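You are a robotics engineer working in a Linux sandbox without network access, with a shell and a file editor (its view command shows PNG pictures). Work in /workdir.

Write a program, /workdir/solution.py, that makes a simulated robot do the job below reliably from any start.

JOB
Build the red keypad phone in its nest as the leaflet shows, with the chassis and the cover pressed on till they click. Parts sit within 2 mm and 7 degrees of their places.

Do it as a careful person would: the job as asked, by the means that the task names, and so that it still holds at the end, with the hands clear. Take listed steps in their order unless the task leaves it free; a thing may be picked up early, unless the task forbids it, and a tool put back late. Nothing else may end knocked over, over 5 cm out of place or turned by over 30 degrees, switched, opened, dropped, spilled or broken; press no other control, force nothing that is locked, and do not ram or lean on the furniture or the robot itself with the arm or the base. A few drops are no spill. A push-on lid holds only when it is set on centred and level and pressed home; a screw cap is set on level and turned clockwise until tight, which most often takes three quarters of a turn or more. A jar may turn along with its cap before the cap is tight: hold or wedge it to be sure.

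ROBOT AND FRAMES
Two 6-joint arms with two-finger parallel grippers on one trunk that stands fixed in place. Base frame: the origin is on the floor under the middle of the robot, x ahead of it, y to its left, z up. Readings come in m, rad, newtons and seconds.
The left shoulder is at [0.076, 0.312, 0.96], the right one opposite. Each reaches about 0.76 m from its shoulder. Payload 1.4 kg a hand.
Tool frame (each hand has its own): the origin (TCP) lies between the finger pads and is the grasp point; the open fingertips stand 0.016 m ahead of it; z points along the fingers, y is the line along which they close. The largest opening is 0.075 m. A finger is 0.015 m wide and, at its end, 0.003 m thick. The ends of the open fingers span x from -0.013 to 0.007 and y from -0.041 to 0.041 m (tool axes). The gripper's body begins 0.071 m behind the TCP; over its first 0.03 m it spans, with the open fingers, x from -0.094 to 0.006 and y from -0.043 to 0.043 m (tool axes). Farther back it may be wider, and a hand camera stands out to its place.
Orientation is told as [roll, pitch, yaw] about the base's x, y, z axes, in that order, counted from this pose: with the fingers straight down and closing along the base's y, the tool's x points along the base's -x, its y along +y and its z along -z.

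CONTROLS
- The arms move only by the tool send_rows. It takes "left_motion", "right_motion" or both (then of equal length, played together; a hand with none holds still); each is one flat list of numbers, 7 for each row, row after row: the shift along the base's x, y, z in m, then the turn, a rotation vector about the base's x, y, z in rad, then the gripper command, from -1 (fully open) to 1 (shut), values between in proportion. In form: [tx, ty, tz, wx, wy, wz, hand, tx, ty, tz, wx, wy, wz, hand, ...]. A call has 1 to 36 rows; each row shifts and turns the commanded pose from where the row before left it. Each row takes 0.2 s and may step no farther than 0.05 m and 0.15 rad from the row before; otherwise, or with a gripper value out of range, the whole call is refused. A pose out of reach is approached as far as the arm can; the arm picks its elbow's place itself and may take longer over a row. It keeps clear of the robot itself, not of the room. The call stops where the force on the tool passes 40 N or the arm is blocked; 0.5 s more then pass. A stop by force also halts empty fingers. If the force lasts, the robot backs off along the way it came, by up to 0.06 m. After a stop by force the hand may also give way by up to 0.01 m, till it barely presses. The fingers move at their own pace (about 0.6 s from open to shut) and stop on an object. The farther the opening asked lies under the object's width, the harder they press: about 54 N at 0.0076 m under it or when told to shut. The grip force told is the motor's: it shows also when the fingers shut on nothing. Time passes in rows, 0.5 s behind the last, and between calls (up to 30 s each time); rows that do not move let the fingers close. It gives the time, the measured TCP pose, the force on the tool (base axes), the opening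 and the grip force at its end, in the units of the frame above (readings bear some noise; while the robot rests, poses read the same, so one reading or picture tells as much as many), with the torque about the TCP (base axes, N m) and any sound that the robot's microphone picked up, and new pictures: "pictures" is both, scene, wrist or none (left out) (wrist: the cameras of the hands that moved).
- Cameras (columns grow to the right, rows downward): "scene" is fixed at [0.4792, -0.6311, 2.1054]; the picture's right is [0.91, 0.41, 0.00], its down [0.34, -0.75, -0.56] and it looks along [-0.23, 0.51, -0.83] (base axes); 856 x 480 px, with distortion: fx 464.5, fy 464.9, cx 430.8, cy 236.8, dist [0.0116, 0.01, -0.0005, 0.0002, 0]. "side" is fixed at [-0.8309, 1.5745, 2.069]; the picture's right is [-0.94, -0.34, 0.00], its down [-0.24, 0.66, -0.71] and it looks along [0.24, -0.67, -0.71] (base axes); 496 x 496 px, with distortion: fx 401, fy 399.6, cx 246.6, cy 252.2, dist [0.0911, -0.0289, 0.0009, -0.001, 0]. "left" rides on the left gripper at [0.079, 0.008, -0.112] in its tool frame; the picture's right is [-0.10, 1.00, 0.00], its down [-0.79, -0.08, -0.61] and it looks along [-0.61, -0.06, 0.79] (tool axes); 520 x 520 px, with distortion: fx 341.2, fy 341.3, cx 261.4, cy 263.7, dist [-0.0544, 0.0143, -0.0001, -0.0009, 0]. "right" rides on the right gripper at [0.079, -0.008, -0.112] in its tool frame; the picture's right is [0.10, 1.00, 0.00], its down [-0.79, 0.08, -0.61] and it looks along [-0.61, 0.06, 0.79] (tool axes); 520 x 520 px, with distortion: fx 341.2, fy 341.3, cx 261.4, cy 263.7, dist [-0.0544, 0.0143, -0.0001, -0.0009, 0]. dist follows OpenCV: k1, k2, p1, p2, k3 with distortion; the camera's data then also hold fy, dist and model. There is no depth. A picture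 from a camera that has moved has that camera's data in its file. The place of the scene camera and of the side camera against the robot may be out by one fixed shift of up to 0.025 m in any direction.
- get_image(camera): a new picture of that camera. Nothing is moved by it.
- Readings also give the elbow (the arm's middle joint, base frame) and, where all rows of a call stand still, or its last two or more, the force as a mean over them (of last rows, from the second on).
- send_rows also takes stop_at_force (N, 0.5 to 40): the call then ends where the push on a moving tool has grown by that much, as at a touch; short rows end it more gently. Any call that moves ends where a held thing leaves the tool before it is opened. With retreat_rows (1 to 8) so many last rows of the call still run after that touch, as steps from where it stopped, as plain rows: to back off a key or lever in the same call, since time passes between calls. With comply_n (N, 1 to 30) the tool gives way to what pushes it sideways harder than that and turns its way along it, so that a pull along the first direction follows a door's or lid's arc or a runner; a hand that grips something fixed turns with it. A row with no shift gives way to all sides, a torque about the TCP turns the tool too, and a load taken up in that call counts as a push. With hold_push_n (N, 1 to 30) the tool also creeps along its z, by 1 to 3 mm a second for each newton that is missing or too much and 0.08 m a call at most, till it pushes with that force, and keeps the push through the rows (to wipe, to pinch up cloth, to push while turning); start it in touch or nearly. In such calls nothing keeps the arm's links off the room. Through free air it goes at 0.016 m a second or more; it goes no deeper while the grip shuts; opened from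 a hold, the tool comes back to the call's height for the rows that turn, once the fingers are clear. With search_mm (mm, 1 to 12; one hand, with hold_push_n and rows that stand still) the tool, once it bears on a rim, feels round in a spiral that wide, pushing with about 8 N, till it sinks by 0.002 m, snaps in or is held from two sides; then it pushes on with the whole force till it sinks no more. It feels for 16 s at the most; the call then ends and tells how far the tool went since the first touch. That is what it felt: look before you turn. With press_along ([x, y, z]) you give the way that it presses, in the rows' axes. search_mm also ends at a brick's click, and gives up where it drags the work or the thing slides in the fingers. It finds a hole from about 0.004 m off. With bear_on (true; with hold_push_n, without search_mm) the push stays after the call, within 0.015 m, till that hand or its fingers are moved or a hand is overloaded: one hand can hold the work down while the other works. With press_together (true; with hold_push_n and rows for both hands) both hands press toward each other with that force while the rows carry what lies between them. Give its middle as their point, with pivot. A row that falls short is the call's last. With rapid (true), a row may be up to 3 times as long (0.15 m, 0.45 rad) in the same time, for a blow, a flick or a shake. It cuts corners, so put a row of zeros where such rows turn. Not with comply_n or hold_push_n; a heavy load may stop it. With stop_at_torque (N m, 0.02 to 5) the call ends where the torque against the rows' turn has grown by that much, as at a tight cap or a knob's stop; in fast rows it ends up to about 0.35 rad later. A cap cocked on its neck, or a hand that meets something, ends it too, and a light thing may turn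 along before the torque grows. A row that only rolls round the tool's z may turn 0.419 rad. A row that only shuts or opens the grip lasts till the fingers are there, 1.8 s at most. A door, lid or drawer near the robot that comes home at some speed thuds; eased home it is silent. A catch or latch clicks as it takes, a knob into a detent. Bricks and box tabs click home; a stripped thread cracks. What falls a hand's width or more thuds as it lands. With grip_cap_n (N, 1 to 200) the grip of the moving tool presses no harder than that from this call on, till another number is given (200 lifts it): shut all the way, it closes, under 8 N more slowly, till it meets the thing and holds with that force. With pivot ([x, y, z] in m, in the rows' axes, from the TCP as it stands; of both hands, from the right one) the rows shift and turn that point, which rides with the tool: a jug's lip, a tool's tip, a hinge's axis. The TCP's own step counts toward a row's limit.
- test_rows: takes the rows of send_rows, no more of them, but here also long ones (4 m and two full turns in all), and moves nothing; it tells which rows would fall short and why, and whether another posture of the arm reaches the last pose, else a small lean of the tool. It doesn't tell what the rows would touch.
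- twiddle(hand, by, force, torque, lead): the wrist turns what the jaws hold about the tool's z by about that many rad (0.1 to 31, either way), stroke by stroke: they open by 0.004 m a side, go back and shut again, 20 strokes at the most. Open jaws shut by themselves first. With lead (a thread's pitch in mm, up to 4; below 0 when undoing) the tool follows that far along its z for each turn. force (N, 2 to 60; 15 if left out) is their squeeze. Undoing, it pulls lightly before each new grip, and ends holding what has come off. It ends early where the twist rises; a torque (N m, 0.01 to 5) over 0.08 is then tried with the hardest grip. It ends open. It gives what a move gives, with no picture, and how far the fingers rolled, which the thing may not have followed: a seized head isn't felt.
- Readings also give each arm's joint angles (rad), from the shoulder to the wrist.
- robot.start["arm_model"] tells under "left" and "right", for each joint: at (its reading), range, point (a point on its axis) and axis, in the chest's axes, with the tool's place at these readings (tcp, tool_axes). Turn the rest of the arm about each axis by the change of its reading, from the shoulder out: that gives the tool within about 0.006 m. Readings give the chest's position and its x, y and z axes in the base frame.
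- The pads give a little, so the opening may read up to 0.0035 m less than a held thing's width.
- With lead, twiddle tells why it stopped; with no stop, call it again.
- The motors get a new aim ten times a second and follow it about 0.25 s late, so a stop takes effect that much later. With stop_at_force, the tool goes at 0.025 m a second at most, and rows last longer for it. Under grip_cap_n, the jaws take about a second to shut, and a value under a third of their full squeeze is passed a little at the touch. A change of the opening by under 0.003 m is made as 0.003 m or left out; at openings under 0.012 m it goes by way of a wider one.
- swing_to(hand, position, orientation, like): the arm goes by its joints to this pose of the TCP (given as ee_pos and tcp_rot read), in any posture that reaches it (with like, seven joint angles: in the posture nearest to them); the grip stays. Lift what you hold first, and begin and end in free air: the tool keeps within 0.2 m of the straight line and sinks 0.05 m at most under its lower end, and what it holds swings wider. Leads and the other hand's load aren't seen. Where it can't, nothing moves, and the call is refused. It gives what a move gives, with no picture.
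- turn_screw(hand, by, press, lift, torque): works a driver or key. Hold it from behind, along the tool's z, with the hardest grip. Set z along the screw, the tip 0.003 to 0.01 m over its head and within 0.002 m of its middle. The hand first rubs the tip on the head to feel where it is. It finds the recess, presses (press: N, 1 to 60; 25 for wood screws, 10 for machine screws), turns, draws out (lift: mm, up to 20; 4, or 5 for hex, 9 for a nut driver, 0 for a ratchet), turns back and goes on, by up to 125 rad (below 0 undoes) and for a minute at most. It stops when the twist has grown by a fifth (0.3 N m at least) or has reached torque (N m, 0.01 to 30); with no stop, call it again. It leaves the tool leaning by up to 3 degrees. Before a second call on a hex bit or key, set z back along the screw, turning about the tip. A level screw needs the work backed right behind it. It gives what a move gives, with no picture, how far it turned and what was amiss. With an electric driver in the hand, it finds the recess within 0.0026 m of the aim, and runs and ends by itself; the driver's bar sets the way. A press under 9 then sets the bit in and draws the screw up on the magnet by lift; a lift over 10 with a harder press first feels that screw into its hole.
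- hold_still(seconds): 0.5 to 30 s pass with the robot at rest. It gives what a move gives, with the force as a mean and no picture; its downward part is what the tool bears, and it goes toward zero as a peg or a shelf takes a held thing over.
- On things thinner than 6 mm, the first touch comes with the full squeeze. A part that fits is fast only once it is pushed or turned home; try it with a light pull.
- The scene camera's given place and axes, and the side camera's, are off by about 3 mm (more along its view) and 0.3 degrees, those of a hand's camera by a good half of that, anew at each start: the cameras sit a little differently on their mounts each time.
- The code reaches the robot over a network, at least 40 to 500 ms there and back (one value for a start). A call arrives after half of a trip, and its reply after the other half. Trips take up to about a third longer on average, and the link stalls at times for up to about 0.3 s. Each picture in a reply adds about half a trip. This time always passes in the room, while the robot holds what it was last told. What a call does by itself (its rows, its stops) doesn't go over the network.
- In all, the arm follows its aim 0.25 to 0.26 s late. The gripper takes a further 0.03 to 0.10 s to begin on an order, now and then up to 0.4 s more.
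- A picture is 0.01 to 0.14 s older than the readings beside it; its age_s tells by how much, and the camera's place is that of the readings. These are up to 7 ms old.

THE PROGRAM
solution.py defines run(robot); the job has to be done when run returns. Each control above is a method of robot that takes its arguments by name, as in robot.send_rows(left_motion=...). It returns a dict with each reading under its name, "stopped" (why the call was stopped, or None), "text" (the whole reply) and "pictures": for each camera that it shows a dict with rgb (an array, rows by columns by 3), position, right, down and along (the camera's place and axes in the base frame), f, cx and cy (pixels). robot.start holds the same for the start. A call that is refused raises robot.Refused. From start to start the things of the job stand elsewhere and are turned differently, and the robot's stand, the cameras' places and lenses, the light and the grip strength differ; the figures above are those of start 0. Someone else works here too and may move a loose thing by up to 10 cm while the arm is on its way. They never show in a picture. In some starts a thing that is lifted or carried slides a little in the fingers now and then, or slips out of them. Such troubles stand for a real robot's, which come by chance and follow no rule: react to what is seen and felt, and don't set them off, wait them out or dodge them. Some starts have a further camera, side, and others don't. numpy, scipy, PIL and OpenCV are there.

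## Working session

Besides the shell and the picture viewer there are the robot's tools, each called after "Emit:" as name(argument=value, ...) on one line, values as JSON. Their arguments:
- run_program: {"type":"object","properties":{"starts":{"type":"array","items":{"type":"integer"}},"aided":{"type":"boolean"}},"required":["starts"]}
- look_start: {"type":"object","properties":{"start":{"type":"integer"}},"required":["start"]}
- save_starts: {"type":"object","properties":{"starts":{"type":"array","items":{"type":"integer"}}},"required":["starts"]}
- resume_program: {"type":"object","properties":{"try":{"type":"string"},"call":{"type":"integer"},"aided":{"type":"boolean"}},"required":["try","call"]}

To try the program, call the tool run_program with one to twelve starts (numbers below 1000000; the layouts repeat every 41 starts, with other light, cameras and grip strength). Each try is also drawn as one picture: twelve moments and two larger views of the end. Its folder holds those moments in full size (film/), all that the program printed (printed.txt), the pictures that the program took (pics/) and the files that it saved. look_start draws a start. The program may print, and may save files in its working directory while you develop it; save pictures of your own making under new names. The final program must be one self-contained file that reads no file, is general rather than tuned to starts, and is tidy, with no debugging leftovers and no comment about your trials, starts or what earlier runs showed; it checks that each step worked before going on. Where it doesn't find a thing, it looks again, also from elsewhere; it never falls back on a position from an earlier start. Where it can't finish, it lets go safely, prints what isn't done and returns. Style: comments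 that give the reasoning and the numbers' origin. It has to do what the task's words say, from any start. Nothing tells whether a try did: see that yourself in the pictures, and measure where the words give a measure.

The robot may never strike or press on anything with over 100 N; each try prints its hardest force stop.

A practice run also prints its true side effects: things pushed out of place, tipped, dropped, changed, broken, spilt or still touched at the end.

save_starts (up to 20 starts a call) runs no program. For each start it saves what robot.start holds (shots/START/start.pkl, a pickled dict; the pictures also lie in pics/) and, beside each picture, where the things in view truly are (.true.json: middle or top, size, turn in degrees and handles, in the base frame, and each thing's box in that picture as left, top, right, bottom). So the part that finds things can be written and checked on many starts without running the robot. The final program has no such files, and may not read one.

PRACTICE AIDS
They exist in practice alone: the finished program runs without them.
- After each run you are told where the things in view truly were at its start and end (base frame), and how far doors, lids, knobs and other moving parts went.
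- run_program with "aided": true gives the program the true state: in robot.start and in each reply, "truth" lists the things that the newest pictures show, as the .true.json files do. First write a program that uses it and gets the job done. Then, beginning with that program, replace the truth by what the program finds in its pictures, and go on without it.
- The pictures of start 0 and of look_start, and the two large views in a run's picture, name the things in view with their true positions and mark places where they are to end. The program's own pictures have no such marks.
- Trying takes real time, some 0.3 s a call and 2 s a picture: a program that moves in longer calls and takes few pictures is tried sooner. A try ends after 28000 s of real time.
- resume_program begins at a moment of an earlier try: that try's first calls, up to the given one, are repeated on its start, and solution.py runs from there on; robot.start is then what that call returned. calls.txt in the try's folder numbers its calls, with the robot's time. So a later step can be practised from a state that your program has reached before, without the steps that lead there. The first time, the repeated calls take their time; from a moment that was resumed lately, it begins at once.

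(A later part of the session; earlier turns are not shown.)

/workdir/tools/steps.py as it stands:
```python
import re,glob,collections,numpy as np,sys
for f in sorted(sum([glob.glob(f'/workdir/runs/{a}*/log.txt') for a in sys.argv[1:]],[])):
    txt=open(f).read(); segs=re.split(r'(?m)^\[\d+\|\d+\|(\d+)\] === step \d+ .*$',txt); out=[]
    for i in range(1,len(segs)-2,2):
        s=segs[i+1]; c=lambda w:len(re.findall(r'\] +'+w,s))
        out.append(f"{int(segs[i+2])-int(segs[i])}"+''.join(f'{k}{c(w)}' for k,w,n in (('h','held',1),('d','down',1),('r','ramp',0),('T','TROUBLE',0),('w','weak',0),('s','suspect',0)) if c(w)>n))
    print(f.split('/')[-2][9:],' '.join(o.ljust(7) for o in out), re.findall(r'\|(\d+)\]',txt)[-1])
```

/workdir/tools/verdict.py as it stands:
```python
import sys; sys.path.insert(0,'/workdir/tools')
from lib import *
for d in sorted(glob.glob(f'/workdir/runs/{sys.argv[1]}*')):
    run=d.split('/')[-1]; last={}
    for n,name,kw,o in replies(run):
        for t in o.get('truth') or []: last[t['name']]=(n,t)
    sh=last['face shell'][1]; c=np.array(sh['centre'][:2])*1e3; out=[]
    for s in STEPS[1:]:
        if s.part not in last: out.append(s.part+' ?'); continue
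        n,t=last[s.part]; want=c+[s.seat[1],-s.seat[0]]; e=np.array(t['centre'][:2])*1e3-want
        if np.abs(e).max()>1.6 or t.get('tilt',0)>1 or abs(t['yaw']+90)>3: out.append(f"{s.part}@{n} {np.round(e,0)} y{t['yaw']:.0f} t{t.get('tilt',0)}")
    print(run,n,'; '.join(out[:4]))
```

```bash
cd /workdir && ls && wc -l src/* && python tools/verdict.py 054 2>&1 | tail -30 && python tools/steps.py 054 2>&1 | tail -40
```

```text
build.sh
dev
final.sh
pics
runs
shots
solution.py
src
src_048
src_050
src_054
start0
tools
view
     7 src/00_head.py
    64 src/10_geom.py
    87 src/20_shapes.py
    51 src/25_models.py
   327 src/30_vision.py
   151 src/35_find.py
   324 src/40_arm.py
   271 src/50_world.py
   243 src/60_plan.py
   501 src/70_job.py
    16 src/90_run.py
  2042 total
054_start161 805 
054_start162 845 test card@845 [ 142. -324.] y-100 t90; small battery@845 [  89. -172.] y-97 t0; battery cover@845 [ -99. -229.] y145 t0
054_start163 865 
054_start164 1055 
054_start167 952 
054_start168 841 
054_start169 1020 
054_start171 33 microphone@33 [210.  83.] y-78 t0; earpiece@33 [192.  58.] y-78 t0; keypad@33 [145.  39.] y-78 t0; display@33 [127.  74.] y-78 t0
054_start174 1073 
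054_start197 1087 camera@1087 [ 2. -1.] y-91 t0; test card@1087 [-11.  -2.] y-93 t20; small battery@1087 [  32. -133.] y-90 t0; battery cover@1087 [ 209. -310.] y-103 t0
054_start200 1038 test card@1038 [ 2. -1.] y-92 t3
054_start201 1375 test card@1375 [ 125. -318.] y-85 t0; small battery@1375 [  47. -173.] y-85 t0; battery cover@1375 [104. -70.] y116 t0
161 96      118h2w3 82      138h2   92      99      129     143d4   68      56      75      80      99      81      147d2   1535
162 104     93h2    148h3d2 73      77      234d4   132     141h2   176h2   166h2r1 126d2   176h2   1915
163 112d2   116h2   69      122h2   65      85      301h4d2w1 80h3    70      77h2    53      84d2    56      78      127     1523
164 92      62      58      151h3T1w1 58      71      242h2d3 216h2d6 122h2   164h2r1 96h2    179h3T1w1 115h2   135h2   168h2   1957
167 87      74h2    95r1    75      64      86      350d2w2 61      129h2   128h2   65      76      111     71      269h2d2T1w2 1771
168 112d2   85d2    60      74      69      80      272h3d2 68      60      53      60      61      100     63      309h3d2 1553
169 102     63      55      83h2    248h4T2w2 78      730h4d3r6s1 100d2   66      77      79      104d2   98h2    72      128     2115
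171  193
174 87      73h2    52      50      72      90      119     128h2   143h4   125h2   95h2    150h2d2 197r1   131d3   472h5d2r3s1 2014
197 88      95h2    201h2d4 77      66      110s1   312h3d2s1 134h2   140h2   195h2r1 97h2    137h2   2231
200 117     115r1w2 182d4   135h4   83      113s1   180h2w1 131h2   168h2d3 194h2r1 107     156h2   122h2   98      230d2s1 2164
201 145h2w1 163h4   146h2   143h2   142h2   376d6r1s1 760h4d8 208h3d3 103h2   160d4   82      2546
```

```bash
cd /workdir && cat src/60_plan.py
```

```text
# ---------------------------------------------------------------- planning

Step = namedtuple('Step', 'part host seat wall tip across squeeze')
# The leaflet's steps in order. seat: the part's place in its host (mm). wall: how high the walls
# or pins that guide it stand over the seat. tip: the fingertips' height over its underside, chosen
# to clear these walls. across: the axes along which the fingers have room beside it. squeeze: in N.
STEPS = [
    Step('face shell', 'nest', (0, 0, 7.6), 3.8, 1.0, 'y', 20),
    Step('microphone', 'face shell', (53.7, 0, 1.7), 2.3, 2.3, 'xy', 15),
    Step('earpiece', 'face shell', (-52.9, 0, 1.7), 2.3, 2.3, 'xy', 15),
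    Step('keypad', 'face shell', (23.8, 0, 1.7), 2.3, 2.3, 'y', 15),
    Step('display', 'face shell', (-23.5, 0, 1.7), 2.3, 2.3, 'y', 15),
    Step('main board', 'face shell', (0, 0, 6.3), 3, -1.6, 'y', 15),
    Step('chassis', 'face shell', (0, 0, 5), 2.8, 2.0, 'y', 25),
    Step('vibration motor', 'chassis', (-17.8, 0, 7.05), 3, 2.6, 'y', 15),
    Step('torch lamp', 'chassis', (-50.8, 15.6, 7.05), 3, 2.8, 'xy', 15),
    Step('camera', 'chassis', (-50.8, -8, 7.05), 3, 2.8, 'x', 15),
    Step('aerial', 'chassis', (53.4, 0, 7.05), 3, 2.8, 'xy', 15),
    Step('loudspeaker', 'chassis', (-33, 0, 7.05), 3, 2.8, 'y', 15),
    Step('test card', 'chassis', (-2, 0, 10.55), 1.5, -4.5, 'xy', 14),
    Step('small battery', 'chassis', (28, 0, 7.05), 3, 2.8, 'y', 20),
    Step('battery cover', 'chassis', (0, 0, 9), 3, 2.0, 'y', 25),
]
BOARD = STEPS[5]
CLICKING = ('chassis', 'battery cover')
# The steps whose parts lie in sight until this part covers them.
COVERED = {'main board': STEPS[1:5], 'chassis': [BOARD], 'battery cover': STEPS[7:14]}
LEANS = (0, 5, -5, 10, -10, 15, 20, -20, 25, 30, 35, 40, 45)
FETCH_TIP = 0.5                         # mm, as tip above, for a grip that only brings a part to the bench
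CLEAR_BELOW = -1.5                      # mm: with the ground lower than this under a part's sides, it lies free
DETOUR_COST = 1.5                       # as much as a lean of 18 degrees
SWING = 45 * DEG                        # how far one push turns a part that no grip reaches
# hold: the hand's frame in the part's. leeway: how much higher and lower (mm) the fingers may come to hold it.
Grip = namedtuple('Grip', 'arm hold width yaw lean leeway')
# The free bench, in x and y from the nest, which is fixed on it: up to its edges, the leaflet and the next kit.
FREE_BENCH = np.array([[-0.234, -0.4], [0.185, 0.4]])


def hold_on(shape, yaw, lean, tip):
    """The hand's frame in a part's frame, with the fingers' patch of contact at the part's middle."""
    x, z = (values.ravel() for values in np.meshgrid(np.arange(-20, 6.1, 0.2), np.arange(FINGER_END, 0, -0.2)))
    # The inner face of a finger: a straight front edge, a flat end and a slanting back edge.
    face = np.c_[x, 0 * x, z][x > -6.3 - 0.73 * (FINGER_END - z)] * MM
    axes = tool_axes(yaw, lean)
    face = face @ axes.T
    lift = tip - face[:, 2].min()
    touching = (face[:, 2] + lift >= 0) & (face[:, 2] + lift <= shape.high[0, 2])
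    return pose(axes, [*-face[touching, :2].mean(0), lift])


def grips_on(shape, arms, across, tip, leeway):
    """All the ways to hold a part; at yaw 0 the fingers close along its y."""
    return [Grip(arm, hold_on(shape, yaw * DEG, lean * DEG, tip * MM), shape.size[int(yaw % 180 == 0)], yaw, lean, leeway)
            for lean in LEANS for yaw in (0, 90, 180, 270) for arm in arms
            if 'xy'[yaw % 180 == 0] in across and shape.size[int(yaw % 180 == 0)] < FULL_OPENING - 0.01]


def shield_grips(world):
    """The ways to hold the board by its larger shield, which stands 2 mm over it."""
    board = SHAPES['main board']
    shield = Shape(slab(*(board.high - board.low)[1, :2] / MM, 0, 2, STEEL))
    return [grip._replace(hold=flat_pose(*board.middle[1], board.high[0, 2]) @ grip.hold)
            for grip in grips_on(shield, world.arms.values(), 'xy', FETCH_TIP, (1, 1))]


def awkwardness(grip, *places, bend=STEADY_BEND):
    """How poor a grip is for a part at these places: a lean narrows both the hold and the view."""
    room = 1
    for place in places:
        end = place @ grip.hold
        room = min(room, grip.arm.room(end, bend))
        if room < 0.07 or grip.arm.room(raised(end, TRAVEL_Z + 0.005 - end[2, 3]), bend - 0.3) < 0.07:
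            return np.inf
    return (grip.lean / 15) ** 2 + 0.1 / room


def ranked(grips, *places, bend=STEADY_BEND):
    """The grips that reach all the places, as (cost, grip), best first."""
    costs = [(awkwardness(grip, *places, bend=bend), grip) for grip in grips]
    return sorted((entry for entry in costs if entry[0] < np.inf), key=lambda entry: entry[0])


def fitting_grips(world, step, seat):
    # Too high, the fingers hold too little of a part; too low, they stand on the walls of its seat, which the card's never meet.
    leeway = (2.2, 2.5) if step.part == 'test card' else (1, 1.6)
    return [grip for _, grip in ranked(grips_on(SHAPES[step.part], world.arms.values(), step.across, step.tip, leeway), seat)]


def allowed(world, grip, *places):
    world.make_way(grip.arm)
    return grip.arm.clears_body(*[place @ grip.hold for place in places])


def crowding(world, part, grip, place):
    """How high (mm) over the underside of a part at this place the ground is where the open fingers must go."""
    along, across = np.meshgrid(np.linspace(-7, 7, 6) * MM, grip.width / 2 + np.linspace(1, 8, 5) * MM)
    spots = np.c_[np.tile(along.ravel(), 2), np.r_[across.ravel(), -across.ravel()], np.zeros(2 * along.size)]
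    spots = apply(place @ flat_pose(0, 0, 0, grip.yaw * DEG), spots)
    return (heights(world.besides(part), spots) - spots[:, 2]).max() / MM


def hemmed_in(world, part, grip, place):
    """Whether a large part lies so close to something that less than 3 mm of its side is free."""
    return is_large(part) and crowding(world, part, grip, place) > max(part.shape.high[0, 2] / MM - 3, 1)


def fetching_grips(world, part, place, across='xy'):
    """The grips (cost, grip) that only have to lift the part from this place, best first."""
    grips = grips_on(part.shape, world.arms.values(), across, FETCH_TIP, (2.2, 4))
    # The fingers have more room beside a large part, so the arm may be less steady.
    grips = ranked(grips, place, bend=0.4 if is_large(part) else STEADY_BEND)
    return sorted(((0.15 * cost + max(0, crowding(world, part, grip, place)), grip) for cost, grip in grips
                   if not hemmed_in(world, part, grip, place)), key=lambda entry: entry[0])[:10]


def astray(world, points):
    """How far each point lies outside the free bench."""
    low, high = world['nest'].frame[:2, 3] + FREE_BENCH
    return np.maximum(low - points[..., :2], points[..., :2] - high).max(-1)


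def stages(world, part):
    """For twelve turns of the part, the place nearest to the nest's front with room for it and the fingers."""
    length, width = sorted(part.shape.size[:2])[::-1]
    spine = np.linspace(-0.5, 0.5, 5)[:, None] * (length - width) * np.eye(3)[part.shape.size[:2].argmax()]
    spots = np.stack(np.meshgrid(np.arange(0.25, 0.55, 0.01), np.arange(-0.4, 0.4, 0.01), BENCH_Z), -1).reshape(-1, 3)
    spots = spots[np.linalg.norm(spots - world['nest'].frame[:3, 3] + [0.07, 0, 0], axis=1).argsort()]
    for yaw in np.arange(12) * 30 * DEG:
        points = spots[:, None] + apply(flat_pose(0, 0, 0, yaw), spine)
        clear = astray(world, points).max(1) < -width / 2 - 0.01
        for thing in world.besides(part):
            beyond = np.abs(apply(inverse(thing.frame), points)[..., :2]) - thing.shape.size[:2] / 2
            clear &= np.linalg.norm(np.maximum(beyond, 0), axis=2).min(1) > width / 2 + 0.02
        if clear.any():
            yield flat_pose(*spots[clear.argmax()], yaw)


def detours(world, step, fitting, seat):
    """The ways (cost, grip, stage, later grip) of bringing a part to its seat by way of the bench."""
    part = world[step.part]
    # At its seat the fingers have room only where they had it to put the part in.
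    at_seat = np.linalg.norm(step_between(seat, part.frame) / UNITS / [4, 4, 8, 99, 99, 20]) < 1
    fetching = fetching_grips(world, part, part.frame, step.across if at_seat else 'xy')
    for stage in stages(world, part):
        way = np.linalg.norm((stage - seat)[:2, 3])
        for later_cost, later in ranked(fitting[:4], stage, seat)[:2]:
            for cost, grip in fetching:
                yield DETOUR_COST + cost + 0.15 * awkwardness(grip, stage) + later_cost + 2 * way, grip, stage, later


def plan(world, step, seat, failed):
    """The grip for the part where it lies, and where to put it down for a better one (None: straight to its seat).

    failed lists the grips (side, yaw, lean) that have been tried in vain at this place. If no grip reaches, both are None.
    """
    def price(option):
        return option[0] + 2 * failed.count(name_of(option[1]))

    def options():
        part, fitting = world[step.part], fitting_grips(world, step, seat)
        fallen = part.doubt[2] > 0.5 * MM
        direct = [(cost, grip, None, None) for cost, grip in ranked(fitting, part.frame, seat)
                  if not hemmed_in(world, part, grip, part.frame)]
        # What is thin can be taken by its edges only where they lie free, and it tips less when held by its ends.
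        if step.tip < 0:
            ways = [(cost + 3 * bool(grip.yaw % 180), grip, None, None) for cost, grip, _, _ in direct
                    if crowding(world, part, grip, part.frame) < CLEAR_BELOW]
            if step is BOARD and fallen:
                ways += [(cost + DETOUR_COST, grip, None, None) for cost, grip in ranked(shield_grips(world), part.frame, seat)]
            yield from sorted(ways, key=price)
            return
        # A small part that has fallen goes by the bench in any case: there it lies flat and at a known height.
        if fallen and not is_large(part):
            direct = []
        yield from sorted((option for option in direct if price(option) < DETOUR_COST), key=price)
        yield from sorted(direct + list(detours(world, step, fitting, seat)), key=price)[:40]

    lying = world[step.part].frame
    for cost, grip, stage, later in options():
        if cost < np.inf and (allowed(world, grip, lying, seat) if stage is None
                              else allowed(world, grip, lying, stage) and allowed(world, later, stage, seat)):
            return grip, stage
    return None, None


def outlooks(arm, spot):
    """The cost and the poses of the hand with its fingertips at a spot, turned 60 degrees to either side if it reaches."""
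    for swing, lean in product((60, 45, 30), (10, 20, 30, 40)):
        turns = [tool_axes(arm.heading(spot) + side * swing * DEG, lean * DEG) for side in (-1, 1)]
        frames = [pose(axes, spot[:3, 3] - fingertip(axes)) for axes in turns]
        if all(arm.room(raised(frame, max(0, TRAVEL_Z - frame[2, 3])), 0.3) > 0.05 for frame in frames):
            return lean - swing, frames
    return np.inf, frames


def swung(part, pivot, angle):
    """The part's frame after a turn about the point that lies so far along its x."""
    middle = apply(part.frame, [pivot, 0, 0])
    return flat_pose(*middle, angle) @ flat_pose(*-middle) @ part.frame


def swings(world, part):
    """The ways (cost, contact, pivot, angle) of pushing one end of a part round the other, toward where a grip reaches it."""
    length, width = part.shape.size[:2]
    # The grid is widened by the room that the fingers need afterwards.
    grid = top_grid(part, 9) * [1, 1.4, 0]
    for end, side, offset in product((-1, 1), (-1, 1), (0.2, 0.38)):
        # Pushed at e from its middle, a slab turns about a point 0.08 L^2 / e to the other side.
        pivot, angle = -end * length * 0.08 / offset, -end * side * SWING
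        points = np.array([apply(swung(part, pivot, angle * share), grid) for share in (0.5, 1)]).reshape(-1, 3)
        blocked = np.maximum(heights(world.besides(part), points) - points[:, 2] - MM, 0.5 * astray(world, points)).clip(0, 6 * MM)
        # What stands near the pivot only turns the part; what stands before the finger is pushed along.
        cost = 10 * np.mean(blocked / MM * np.tile((grid[:, 0] - pivot) / length * 2, 2) ** 2)
        # A part may lag behind the push, so it should be in reach before the end; else a second swing is needed.
        places = [(share, swung(part, pivot, share * angle)) for share in (0.75, 1.3)]
        then = next((share + 0.3 * price for share, place in places
                     for price, grip in fetching_grips(world, part, place) if allowed(world, grip, place)), None)
        if then is not None:
            yield cost + then, np.array([end * offset * length, side * width / 2, part.shape.high[0, 2] - 3 * MM]), pivot, angle


def plan_swing(world, part):
    """The arm, the hand's way and the part's place afterwards, for the best swing that a hand can make."""
    # At best the fingertips come down 12 mm clear of the part; if they can't, on its rim or on its top.
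    options = sorted(product(swings(world, part), (12, 6, 0, -6)), key=lambda option: option[0][0] - 0.08 * option[1])
    for (_, contact, pivot, angle), behind in options:
        tips = [apply(part.frame, contact + [0, np.sign(contact[1]) * gap * MM, 0]) for gap in (behind + 7, behind, behind - 5)]
        tips = np.array(tips + [apply(swung(part, pivot, angle * share), contact) for share in np.linspace(0.1, 1, 11)])
        if (heights(world.besides(part), tips) > tips[:, 2]).any():
            continue
        for lean, arm in product((0, 10, -10, 20, -20, 30, -30, 40, 45), world.arms.values()):
            axes = tool_axes(0, lean * DEG)
            way = [pose(axes, tip - fingertip(axes)) for tip in tips[1:]]
            if (min(arm.room(frame, 0.45) for frame in way[::4]) > 0.03 and arm.room(raised(way[-1], 0.05), 0.3) > 0.02
                    and arm.clears_body(way[0], way[-1])):
                return arm, way, swung(part, pivot, angle)
    raise Trouble(f'no hand reaches the {part.name}')


def name_of(grip):
    return grip.arm.side, grip.yaw, grip.lean
```

```bash
cd /workdir && cat src/70_job.py
```

```text
# ----------------------------------------------------------------- the job

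SEATED = (0.3, 0.3, 0, 0, 0, 0.4)       # a part has some play in its seat, and so has the phone in the nest
JUST_LEFT = (1, 1, 1.5, 2, 2, 2)        # in its seat or aslant on a wall
HELD = (0.25, 0.2, 1, 2, 3, 2)          # along and across the jaws: a part slides down in them, or pivots between them
SIDES = ((1, 0), (-1, 0), (0, 1), (0, -1))
PECKS = 6
FAVOUR = 0.05                           # the share of its edges by which two fits of one part differ by chance
CLICK_TRAVEL = 0.7                      # mm that the chassis and the cover sink as they click
CLICK_PUSH = 34                         # N: push fits take up to 30 N, and the robot stops itself at 40


def in_jaws(grip, sizes):
    """The sizes of three shifts and three turns, changed between the jaws' axes and those of the held part."""
    return np.array(sizes)[[1, 0, 2, 4, 3, 5]] if grip.yaw % 180 else np.array(sizes)


class Job:
    """Picking, placing and pressing, each checked by the hand's camera."""

    def __init__(self, robot):
        self.world, self.doubtful = World(robot), set()
        self.arm, self.grip = self.world.arms['right'], None

    def seat_of(self, step):
        return self.world[step.host].frame @ flat_pose(*np.array(step.seat) * MM)

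    def miss_of(self, step):
        """The part's place against its seat: shifts in mm and turns in degrees."""
        return step_between(self.seat_of(step), self.world[step.part].frame) / UNITS

    def pick(self, step, grip, exact):
        """Take the part; if exact, only at the grip's height."""
        world, arm, part = self.world, grip.arm, self.world[step.part]
        root = part.chain()[-1]

        def look():
            edges = world.look(arm, root, part)
            share, alike = edges.agreement(part)[0], resemblance(edges.view, world.known, part)
            note('pick ', arm.miss(part.frame @ grip.hold), edges.agreement(part), alike)
            # Fingers close beside a small part hide most of its edges, but not its colour.
            if alike < (0.25 if share > 0.3 else 0.6):
                raise Lost(part)

        world.make_way(arm)
        world.attend(arm, root)
        opening = min(grip.width + 0.012, FULL_OPENING)
        arm.travel(raised(part.frame @ grip.hold, 0.025), opening)
        look()
        if not arm.clears_body(part.frame @ grip.hold):
            raise Trouble(f'the {part.name} lies too near the robot')
        arm.adjust(raised(part.frame @ grip.hold, part.shape.high[0, 2] + (2 - min(step.tip, 0)) * MM))
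        look()
        thin, narrow = step.tip < 0, min(grip.width + 7 * MM, FULL_OPENING - 3.3 * MM)
        centred = inverse(grip.hold)[1, 3]
        for attempt in range(6 if exact else 4):
            if exact:
                arm.reach(part.frame @ grip.hold, (2, 1.2, 2))
                for least in (5, 2, 2):
                    arm.settle(part.frame @ grip.hold, narrow, (1.2, 1.0, 0.7), least)
                    look()
                    if (np.abs(arm.miss(part.frame @ grip.hold)) < (2.2, 2, 1.3)).all():
                        break
                if (np.abs(arm.miss(part.frame @ grip.hold)) > 4).any():
                    break
            else:
                # Where the ground is near, the fingertips simply go down till they meet it.
                for _ in range(3):
                    arm.reach(raised(part.frame @ grip.hold, -(FETCH_TIP + 0.7 + attempt) * MM), (1.2, 1.4, 0.5), 6)
                    arm.relax()
                    look()
                    if np.abs(arm.miss(part.frame @ grip.hold)[:2]).max() < 2.2:
                        break
            # The jaws press with some 5 N for each mm that they are told to shut under a part's width. Told no more
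            # than is needed, they can't flip a part or sweep it away if they get a poor hold.
            height, lying, unsure = arm.hand.place[2, 3], part.place, part.doubt / UNITS
            arm.fingers(grip.width - (step.squeeze / 5 + (0.2 if thin else 1)) * MM, 6, grip_cap_n=step.squeeze)
            # The jaws centre the part and lift it a little, the more if the hand has risen as they shut.
            # A thin part often jumps up with one edge as they touch.
            rise, held = max(0, arm.hand.place[2, 3] - height) / MM, inverse(arm.hand.place) @ part.frame
            held[1, 3] = centred
            doubt = in_jaws(grip, (0.5, 1.5, 0.7 + rise / 2, 8, 1, 1) if thin else (0.4, 1, 0.7 + rise / 2, 1, 1, 2))
            # Where its height was not known, neither was its place along the line of sight.
            if unsure[2] > 0.5 and not thin:
                doubt = np.maximum(doubt, unsure)
            part.lay(raised(arm.hand.place @ held, (0.3 + rise / 2) * MM), doubt, part.host)
            edges = world.look(arm, root, part)
            held = inverse(arm.hand.place) @ part.frame
            off = step_between(inverse(grip.hold), held) / UNITS
            slant = abs(in_jaws(grip, step_between(lying, part.place))[3]) * grip.width / MM if thin else 0
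            note('held ', off, 'slant', slant, edges.agreement(part), 'opening', (arm.opening - grip.width) / MM, arm.reply[arm.side + '_grip_force'], truth(part))
            level = -grip.leeway[0] < off[2] - slant / 2 < grip.leeway[1] + 0.1 * attempt
            # At these forces the pads give by less than 2 mm.
            if -2.2 * MM < arm.opening - grip.width < 0.8 * MM and slant < 2.2 + 0.5 * attempt and (level or not exact):
                held[1, 3] = centred
                part.put(held, in_jaws(grip, HELD), arm.hand)
                arm.load, arm.load_width = part, arm.opening
                return
            arm.fingers(narrow if exact else opening, 3)
            part.put(lying, np.maximum(unsure, (1, 1, 0.1, 0.1, 0.1, 3)), part.host)
            look()
        raise Trouble(f'the fingers get no hold on the {part.name}')

    def swing(self, part):
        """Push a part round with the shut fingertips, if it lies too near or too far for the fingers to close across it."""
        world, root = self.world, part.chain()[-1]
        for arm in world.arms.values():
            world.make_way(arm)
        self.arm, way, after = plan_swing(world, part)
        arm, planned = self.arm, inverse(part.frame)
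        note('swing', arm.side, way[0][:3, 3] / MM, way[-1][:3, 3] / MM, turn_of(way[0][:3, :3] @ DOWN) / DEG, after[:2, 3] / MM, yaw_of(after) / DEG, truth(part))
        world.attend(arm, root)
        arm.travel(raised(way[-1], 0.03), 0)
        # So near the trunk the robot's base may hide the part, whose place is known from the last search.
        with suppress(Lost):
            world.look(arm, root, part)
        shift = part.frame @ planned
        arm.reach(raised(shift @ way[0], 0.012), (2, 2, 2), 4)
        for frame in way[:2]:
            arm.reach(shift @ frame, (2.5, 2.5, 1.5), 3)
        for frame in way[2:]:
            # Bearing down would pin the part to the ground, so the hand gives way upward.
            arm.adjust(raised(shift @ frame, max(0, (arm.read - arm.aim)[2, 3] - 3 * MM)), pictures='none')
            note('  at ', arm.miss(shift @ frame), (arm.aim - arm.read)[:3, 3] / MM)
        arm.adjust(raised(shift @ way[-3], 0.03), pictures='none')
        part.lay(shift @ after, FALLEN, part.host)
        world.refind(arm, part)
        note('swung', part.frame[:3, 3] / MM, yaw_of(part.frame) / DEG, truth(part))

    def let_go(self, arm, place, doubt, host):
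        """Open the fingers a little and rise clear of the part."""
        part, arm.load = arm.load, None
        part.lay(place, doubt, host)
        arm.fingers(arm.load_width + 0.0055, 3, pictures='none')
        arm.rise(0.018, pictures='none')

    def set_down(self, arm, stage):
        """Leave the held part on the bench by the nest, for another grip."""
        world, part, nest = self.world, arm.load, self.world['nest']
        world.attend(arm, nest)
        arm.travel(raised(stage, 0.018) @ inverse(part.place))
        # The hand may hide the nest here; it can do without, as the bench is found by touch.
        with suppress(Lost):
            world.look(arm, nest, part)
        for depth in np.arange(3, 16, 3) * MM:
            arm.adjust(raised(stage, -depth) @ inverse(part.place), pictures='none')
            note('stage', step_between(stage, part.frame) / UNITS, truth(part))
            if part.frame[2, 3] > BENCH_Z - depth + 2.5 * MM:
                break
        arm.relax()
        self.let_go(arm, flat_pose(*part.frame[:2, 3], BENCH_Z, yaw_of(part.frame)), (2, 2, 0.3, 0.3, 0.3, 5), nest)
        arm.fingers(min(arm.opening + 0.02, FULL_OPENING), 2)
        if is_large(part):
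            world.set_apart(part, part.frame)
        else:
            world.look(arm, nest, part)
            note('staged', step_between(part.expected, part.place) / UNITS, truth(part))
            part.put(part.place, (1.5, 1.5, 0.1, 0.1, 0.1, 3), nest)

    def insert(self, step, arm):
        """Lower the held part into its seat and let go; True if it was seen to sink in.

        The soft arm comes down up to 1 mm off its aim, and a pocket has 0.6 mm of play.
        So a part that stays on the wall is lifted, looked at and lowered anew.
        """
        world, part, nest = self.world, arm.load, self.world['nest']

        # The chassis clears the corners of the board by 0.3 mm only, so it comes down nearly true to that.
        shift = 0.7 * self.miss_of(BOARD) * UNITS * [1, 1, 0, 0, 0, 1] * (step.part == 'chassis')

        def goal(height):
            return raised(nudged(self.seat_of(step), shift), height * MM) @ inverse(part.place)

        def look():
            world.look(arm, nest, part)
            note('insert', self.miss_of(step), 'slid', step_between(part.expected, part.place) / UNITS, truth(part))
            return self.miss_of(step) - shift / UNITS

        world.attend(arm, nest)
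        arm.travel(goal(18))
        look()
        arm.reach(goal(11), (1.5, 1.5, 3), 3)
        # Beside a small part the fingertips come to stand on the pocket's wall; pictures tell heights to 0.9 mm.
        standing = 0 if is_large(part) else step.wall - arm.fingertips(inverse(part.place))[:, 2].min() / MM
        deep = np.clip(standing + 0.9, 1.2, step.wall - 0.6)
        for peck in range(PECKS):
            for _ in range(3):
                arm.reach(goal(step.wall + 2.5 - min(step.tip, 0)), (0.7, 0.7, 1.2), 20)
                if np.abs(look()[:2]).max() < 1.4:
                    break
            arm.lower(goal(0), deep)
            if step.part == 'chassis':
                arm.stir(goal(0))
            miss = look()
            note('down ', self.miss_of(step), truth(part))
            aside = np.abs(miss[:2]).max() + abs(miss[5]) * DEG * part.shape.size.max() / 4 / MM
            # Nothing stops the cover from sinking a little off its place, where it wouldn't click.
            sank = miss[2] < deep and aside < (1.1 + 0.15 * peck if step.part == 'battery cover' else 1.8)
            # If it twice rests high yet true to its seat, it is the fingers that keep it up.
            if sank or (peck and aside < 0.3 + 0.15 * peck and miss[2] < step.wall + 2):
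                break
        arm.relax()
        self.let_go(arm, raised(part.frame, -miss[2] * MM), JUST_LEFT, world[step.host])
        return sank

    def drop_in(self, step, arm):
        """Hold the card just over its holder and let it fall the last 4 mm: the fingers don't fit in."""
        world, part, nest = self.world, arm.load, self.world['nest']

        def goal(clearance):
            hand = self.seat_of(step) @ inverse(part.place)
            return raised(hand, self.seat_of(step)[2, 3] + (step.wall + clearance) * MM - arm.fingertips(hand)[:, 2].min())

        world.attend(arm, nest)
        arm.travel(goal(14))
        world.look(arm, nest, part)
        arm.reach(goal(3), (1, 1, 1), 2)
        # The holder leaves 0.5 mm of play, and the hand comes to rest that near in one step of ten.
        for within in np.linspace(0.3, 0.8, 14):
            world.look(arm, nest, part)
            miss = self.miss_of(step)
            note('hover', miss, arm.miss(goal(1.6)), 'slid', step_between(part.expected, part.place) / UNITS, truth(part))
            if np.abs(miss[:2]).max() < within + 0.05 and abs(miss[5]) < 3 * within and arm.miss(goal(1.6))[2] < 2:
                break
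            arm.reach(goal(1.6), (within, within, 1.5), 80)
        self.let_go(arm, raised(part.frame, -miss[2] * MM), JUST_LEFT, world[step.host])

    def side_views(self, step, part):
        """Two views of a seat, a third of a turn apart: one alone can't tell a raised part from a shifted one."""
        world, views = self.world, []
        # The fingertips pass 10 mm over the part, even if it lies on a wall.
        spot = raised(self.seat_of(step), max(0.02, SHAPES[step.part].size[2] + (step.wall + 10) * MM))
        # A change of hands takes time, so it has to save more than 10 degrees of lean.
        arm = self.arm = min(world.arms.values(), key=lambda arm: outlooks(arm, spot)[0] + 15 * (arm is not self.arm))
        world.make_way(arm)
        world.attend(arm, world['nest'])
        frames = outlooks(arm, spot)[1]
        for frame in sorted(frames, key=lambda frame: abs(wrapped(yaw_of(frame) - yaw_of(arm.read)))):
            arm.travel(frame, FULL_OPENING)
            views.append(world.look(arm, world['nest'], part).view.pin(world[step.host]))
        return views

    def is_seated(self, step, views, favour):
        """Tell whether the part lies flat in its seat, or aslant on a wall; a slant has to fit better by the favour."""
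        world, part, seat = self.world, self.world[step.part], flat_pose(*np.array(step.seat) * MM)
        size, wall = part.shape.size[:2], step.wall * MM
        ways = [seat] + [nudged(seat, np.r_[1.3 * MM * np.array(side), wall / 2, np.arcsin(wall / size[::-1] * [side[1], -side[0]]), 0])
                         for side in SIDES]
        # The errors of models and fits grow with a part's size; a small part's rim is true to 0.3 mm.
        trials, slack = [], np.interp(size.max(), [0.02, 0.12], [0.3, 0.8])
        for number, way in enumerate(ways):
            part.put(way, (1, 1, 0.1 + 0.4 * slack, *(slack * MM / size[::-1] / DEG), 3), world[step.host])
            slide_to_fit(views, world.known, part)
            found = fit_views(views, world.known, [part], (3.01, 2.5, 2), [part], 0.6)
            trials.append((np.mean([edges.agreement(part, 0.6)[0] for edges in found] or 0) + favour * (number == 0), part.place))
        share, place = max(trials, key=lambda trial: trial[0])
        part.put(place, (1.5, 1.5, 0.7, 3, 3, 4), part.host)
        miss, alike = self.miss_of(step), max(resemblance(view, world.known, part) for view in views)
        # How high its highest corner is, less the 0.3 degrees that a fit's tilt may be out.
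        lift = miss[2] + np.maximum(np.abs(miss[[4, 3]]) - 0.3, 0) * DEG @ size / 2 / MM
        note('rest ', miss, 'lift', lift, np.array([trial[0] for trial in trials]) * 10, alike, truth(part))
        if share < 0.3 or alike < 0.25:
            raise Lost(part)
        if lift > 0.55 * step.wall or np.abs(miss[:2]).max() > 1.6 or abs(miss[5]) > 6:
            return False
        part.put(seat @ flat_pose(*miss[:2] * MM, 0, miss[5] * DEG), SEATED, part.host)
        return True

    def touch(self, arm, axes, point):
        """Shut the fingers and set their tips lightly on a point."""
        nest = self.world['nest']
        spot = inverse(nest.frame) @ pose(axes, point - fingertip(axes))
        arm.travel(raised(nest.frame @ spot, 0.014), pictures='none')
        arm.fingers(0, 6, grip_cap_n=20)
        with suppress(Lost):
            self.world.look(arm, nest)
        arm.reach(raised(nest.frame @ spot, 0.003), (1.2, 1.2, 1.5))
        arm.adjust(raised(nest.frame @ spot, -0.002), pictures='none')
        note('touch', arm.miss(nest.frame @ spot))

    def nudge(self, step, side):
        """Push a part that lies aslant on a wall off it; side (x, y) tells which. False if out of reach.

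        A fingertip on its top would slide sooner than the part, and an upright finger would stop
        at the wall. Leaning, the fingers' flat ends make a ramp that reaches over the wall.
        """
        world, part, nest = self.world, self.world[step.part], self.world['nest']
        half, heading = np.abs(side) @ part.shape.size[:2] / 2, np.arctan2(-side[1], -side[0])
        # The ramp's foot goes 2 mm lower than the raised edge, so the ramp meets it 5.5 mm ahead.
        level = part.shape.high[0, 2] + (step.wall - 2) * MM
        start = half + (max(0, self.miss_of(step)[:2] @ side) + 8) * MM

        def ramp(axes, distance, height=0.0):
            return self.seat_of(step) @ pose(axes, [*np.multiply(side, distance), level + height] - fingertip(axes))

        # Toward the robot that lean is often out of reach; there the slanting backs of the shut fingers serve.
        wide, ways = np.clip(np.abs(side[::-1]) @ part.shape.size[:2] - 0.005, 0, 0.03), []
        for other, (yaw, lean) in product(world.arms.values(), ((0, 20), (180, -20), (25, -25), (-25, -25), (40, -25), (-40, -25))):
            axes = tool_axes(heading + yaw * DEG, lean * DEG)
            room = min(0.15, *(other.room(ramp(axes, *at), 0.4) for at in ((start, 0.045), (0, 0))))
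            if room > 0.03:
                ways.append((room + 0.05 * (other is self.arm) - abs(np.sin(yaw * DEG)) / 2, other, axes, wide * (lean != -25)))
        if not ways:
            return False
        _, arm, axes, opening = max(ways, key=lambda way: way[0])
        self.arm = arm
        world.make_way(arm)
        world.attend(arm, nest)
        arm.travel(ramp(axes, start, 0.016), opening)
        world.look(arm, nest)
        arm.reach(ramp(axes, start, 0.004), (1.5, 1.5, 1.5))
        arm.fingers(None, 1)
        world.look(arm, nest)
        arm.reach(ramp(axes, start), (1.2, 0.9, 0.7), 20)
        note('ramp', np.array(side), arm.side, arm.miss(ramp(axes, start)), truth(part))
        for _ in range(12):
            arm.creep(ramp(axes, half - 0.002))
            note('  at ', step_between(ramp(axes, half), arm.hand.place)[3:] / DEG, arm.miss(ramp(axes, half)), np.array(arm.reply[arm.side + '_force']))
            if abs(arm.miss(ramp(axes, half - 0.002))[0]) < 3:
                break
        arm.relax()
        arm.adjust(ramp(axes, start, 0.005), pictures='none')
        arm.rise(0.018, pictures='none')
        return True

    def press(self, step):
        """Press a part with the shut fingertips, harder and harder; True if it clicks and stays down."""
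        world, part = self.world, self.world[step.part]
        self.choose_grip(step, self.seat_of(step))
        arm = self.arm
        world.attend(arm, world['nest'])
        arm.sounds.clear()
        # First over the card holder, which is nearest to the middle, then toward each end.
        for along in (-2.7, -30, 30):
            self.touch(arm, (part.frame @ self.grip.hold)[:3, :3], apply(part.frame, [along * MM, 0, part.shape.size[2]]))
            start, push = arm.aim, 0
            while not arm.sounds and push < CLICK_PUSH and start[2, 3] - arm.aim[2, 3] < 0.14:
                # The arm gives about 2 mm for each newton, so these steps come up to the push from below.
                deeper = raised(arm.aim, -np.clip((CLICK_PUSH + 1 - push) * 1.5 * MM, 0.004, 0.016))
                reply = arm.send(line(arm.aim, deeper, 0.008) + [deeper] * 2, pictures='none')
                push = np.inf if reply['stopped'] else reply[arm.side + '_force'][2]
                note('push ', push, (start - arm.aim)[2, 3] / MM)
            arm.send(line(arm.aim, raised(start, 0.025), 0.02), pictures='none')
            arm.strain = np.zeros(6)
            if arm.sounds:
                break
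        arm.fingers(FULL_OPENING, 3, pictures='none')
        note('pressed', arm.sounds, truth(part))
        # Over a part that stands proud it may click, but pops off again once the push is gone.
        if not arm.sounds or 'pop' in arm.sounds:
            return False
        part.put(flat_pose(0, 0, (step.seat[2] - CLICK_TRAVEL) * MM), SEATED, part.host)
        return True

    def see_home(self, step, sank):
        """Check a part that has been let go at its seat, and nudge it in if need be; True if it lies there."""
        part, tried = self.world[step.part], []
        # A thin part is hard to take out again, so it is nudged for longer; what sits over the phone is set on anew.
        nudges = 0 if step.part in CLICKING else 2 if step.tip > 0 else 6
        for done in range(nudges + 1):
            # A part that was seen to sink in most likely lies flat, and all the more one that has been nudged.
            if self.is_seated(step, self.side_views(step, part), FAVOUR * ((1 if sank else 0.4) + done * (step.tip > 0))):
                return True
            # It is on the wall that it is shifted toward and that it rises toward.
            miss = self.miss_of(step)
            toward = miss[:2] + np.array([-miss[4], miss[3]]) * DEG * part.shape.size[:2] / (step.wall * MM)
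            for side in sorted(SIDES, key=lambda side: 0.5 * tried.count(side) - toward @ side) * (done < nudges):
                tried.append(side)
                if self.nudge(step, side):
                    break
        # If it hasn't stirred for pushes from all sides, more likely the pictures err than that it is caught.
        if step.tip < 0 and np.abs(miss[:2]).max() < 2.5:
            self.doubtful.add(step.part)
            part.put(flat_pose(*np.array(step.seat) * MM), SEATED, part.host)
            return True
        return False

    def choose_grip(self, step, place):
        """Settle on the best grip for the part at this place on the phone."""
        self.grip = next((grip for grip in fitting_grips(self.world, step, place) if allowed(self.world, grip, place)), self.grip)
        self.arm = self.grip.arm
        self.world.make_way(self.arm)

    def is_home(self, step):
        """Whether a part that lies about at its seat is in it, or can be nudged in."""
        miss = self.miss_of(step)
        return np.abs(miss[:2]).max() < 4 and abs(miss[5]) < 15 and self.see_home(step, sank=False)

    def fit_part(self, step, failed):
        """One try at bringing a part from where it lies into its seat; True if it lies there afterwards."""
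        part, (grip, stage) = self.world[step.part], plan(self.world, step, self.seat_of(step), failed)
        if grip is None and not is_large(part):
            raise Trouble(f'no grip takes the {part.name} where it lies')
        if grip is None:
            self.swing(part)
            return False
        self.arm, self.grip = grip.arm, grip
        note('grip', *name_of(grip), 'direct' if stage is None else 'staged')
        failed.append(name_of(grip))
        # Fingers that go down too far beside a part on a riser or on the phone would take that along.
        free = crowding(self.world, part, grip, part.frame) < CLEAR_BELOW
        self.pick(step, grip, exact=free or (stage is None and step.tip > 0))
        failed.clear()
        if stage is not None:
            self.set_down(grip.arm, stage)
            return False
        return self.see_home(step, sank=(self.drop_in if step.part == 'test card' else self.insert)(step, grip.arm))

    def unload(self, arm):
        if arm.load:
            places = sorted(stages(self.world, arm.load), key=lambda stage: awkwardness(self.grip, stage))
            self.set_down(arm, next((stage for stage in places if allowed(self.world, self.grip, stage)), places[0]))

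    def take_off(self, step):
        """Bring a part from the phone to the bench, unless it has fallen there already."""
        if np.abs(self.miss_of(step)[:2]).max() < 45:
            self.choose_grip(step, self.world[step.part].frame)
            self.pick(step, self.grip, exact=True)
            self.unload(self.arm)
        return True

    def recover(self, step, trouble):
        """Get the hand clear and empty, and find again what was lost."""
        world, arm = self.world, self.arm
        note('TROUBLE', trouble, truth(world[step.part]))
        self.unload(arm)
        arm.rise(0.02, pictures='none')
        if isinstance(trouble, Lost) and trouble.thing.name in KITS:
            world.find(trouble.thing, [], [arm])
        if isinstance(trouble, Lost) and trouble.thing is world[step.part]:
            world.refind(arm, trouble.thing)

    def persist(self, step, action):
        """Repeat an action till it succeeds, whatever happens to the part; it is told if the part's place is news."""
        trouble = None
        for attempt in range(10):
            try:
                if trouble:
                    self.recover(step, trouble)
                news, trouble = attempt == 0 or isinstance(trouble, Lost), None
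                if action(news):
                    return
            except Trouble as new_trouble:
                if trouble and not isinstance(new_trouble, Lost):
                    raise
                trouble = new_trouble
        raise trouble or Trouble(f'the {step.part} does not go into its seat')

    def seat(self, step):
        """Get a part into its seat from wherever it lies. One that has slipped over it may well have fallen in."""
        failed = []
        self.persist(step, lambda news: news and self.is_home(step) or self.fit_part(step, failed))

    def dismount(self, step):
        """Take a part off the phone again, so that those under it can be looked at afresh."""
        part = self.world[step.part]
        part.put(part.place, JUST_LEFT, part.host)
        self.persist(step, lambda news: self.take_off(step))
        self.doubtful -= {under.part for under in COVERED[step.part]}

    def check_under(self, step):
        """Look once more at the parts that this one will cover, and see to any that doesn't lie flat."""
        suspects = [under for under in COVERED[step.part] if under.part not in self.doubtful]
        with suppress(Lost):
            views = self.side_views(step, None)
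            for under in list(suspects):
                with suppress(Lost):
                    if self.is_seated(under, views, FAVOUR):
                        suspects.remove(under)
        for under in suspects:
            note('suspect', under.part)
            self.world[under.part].put(flat_pose(*np.array(under.seat) * MM), JUST_LEFT, self.world[under.host])
            self.seat(under)

    def assemble(self, step):
        """Do one step of the leaflet. What won't stay pressed on comes off again, and the parts under it are seen to."""
        for tries_left in reversed(range(4)):
            if step.part in COVERED:
                self.check_under(step)
            self.seat(step)
            if step.part not in CLICKING or self.press(step):
                return
            if tries_left:
                self.dismount(step)
            # The board hides four parts, and one that is out of its pocket lifts it by too little to show.
            if step.part == 'chassis' and tries_left == 2:
                self.dismount(BOARD)
                self.assemble(BOARD)
        raise Trouble(f'the {step.part} does not click home')

    def withdraw(self):
        """Leave nothing in the fingers, and take both hands away from the work."""
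        world = self.world
        for arm in world.arms.values():
            with suppress(Trouble):
                self.unload(arm)
        for arm in world.arms.values():
            with suppress(Trouble):
                world.make_way(arm)
```

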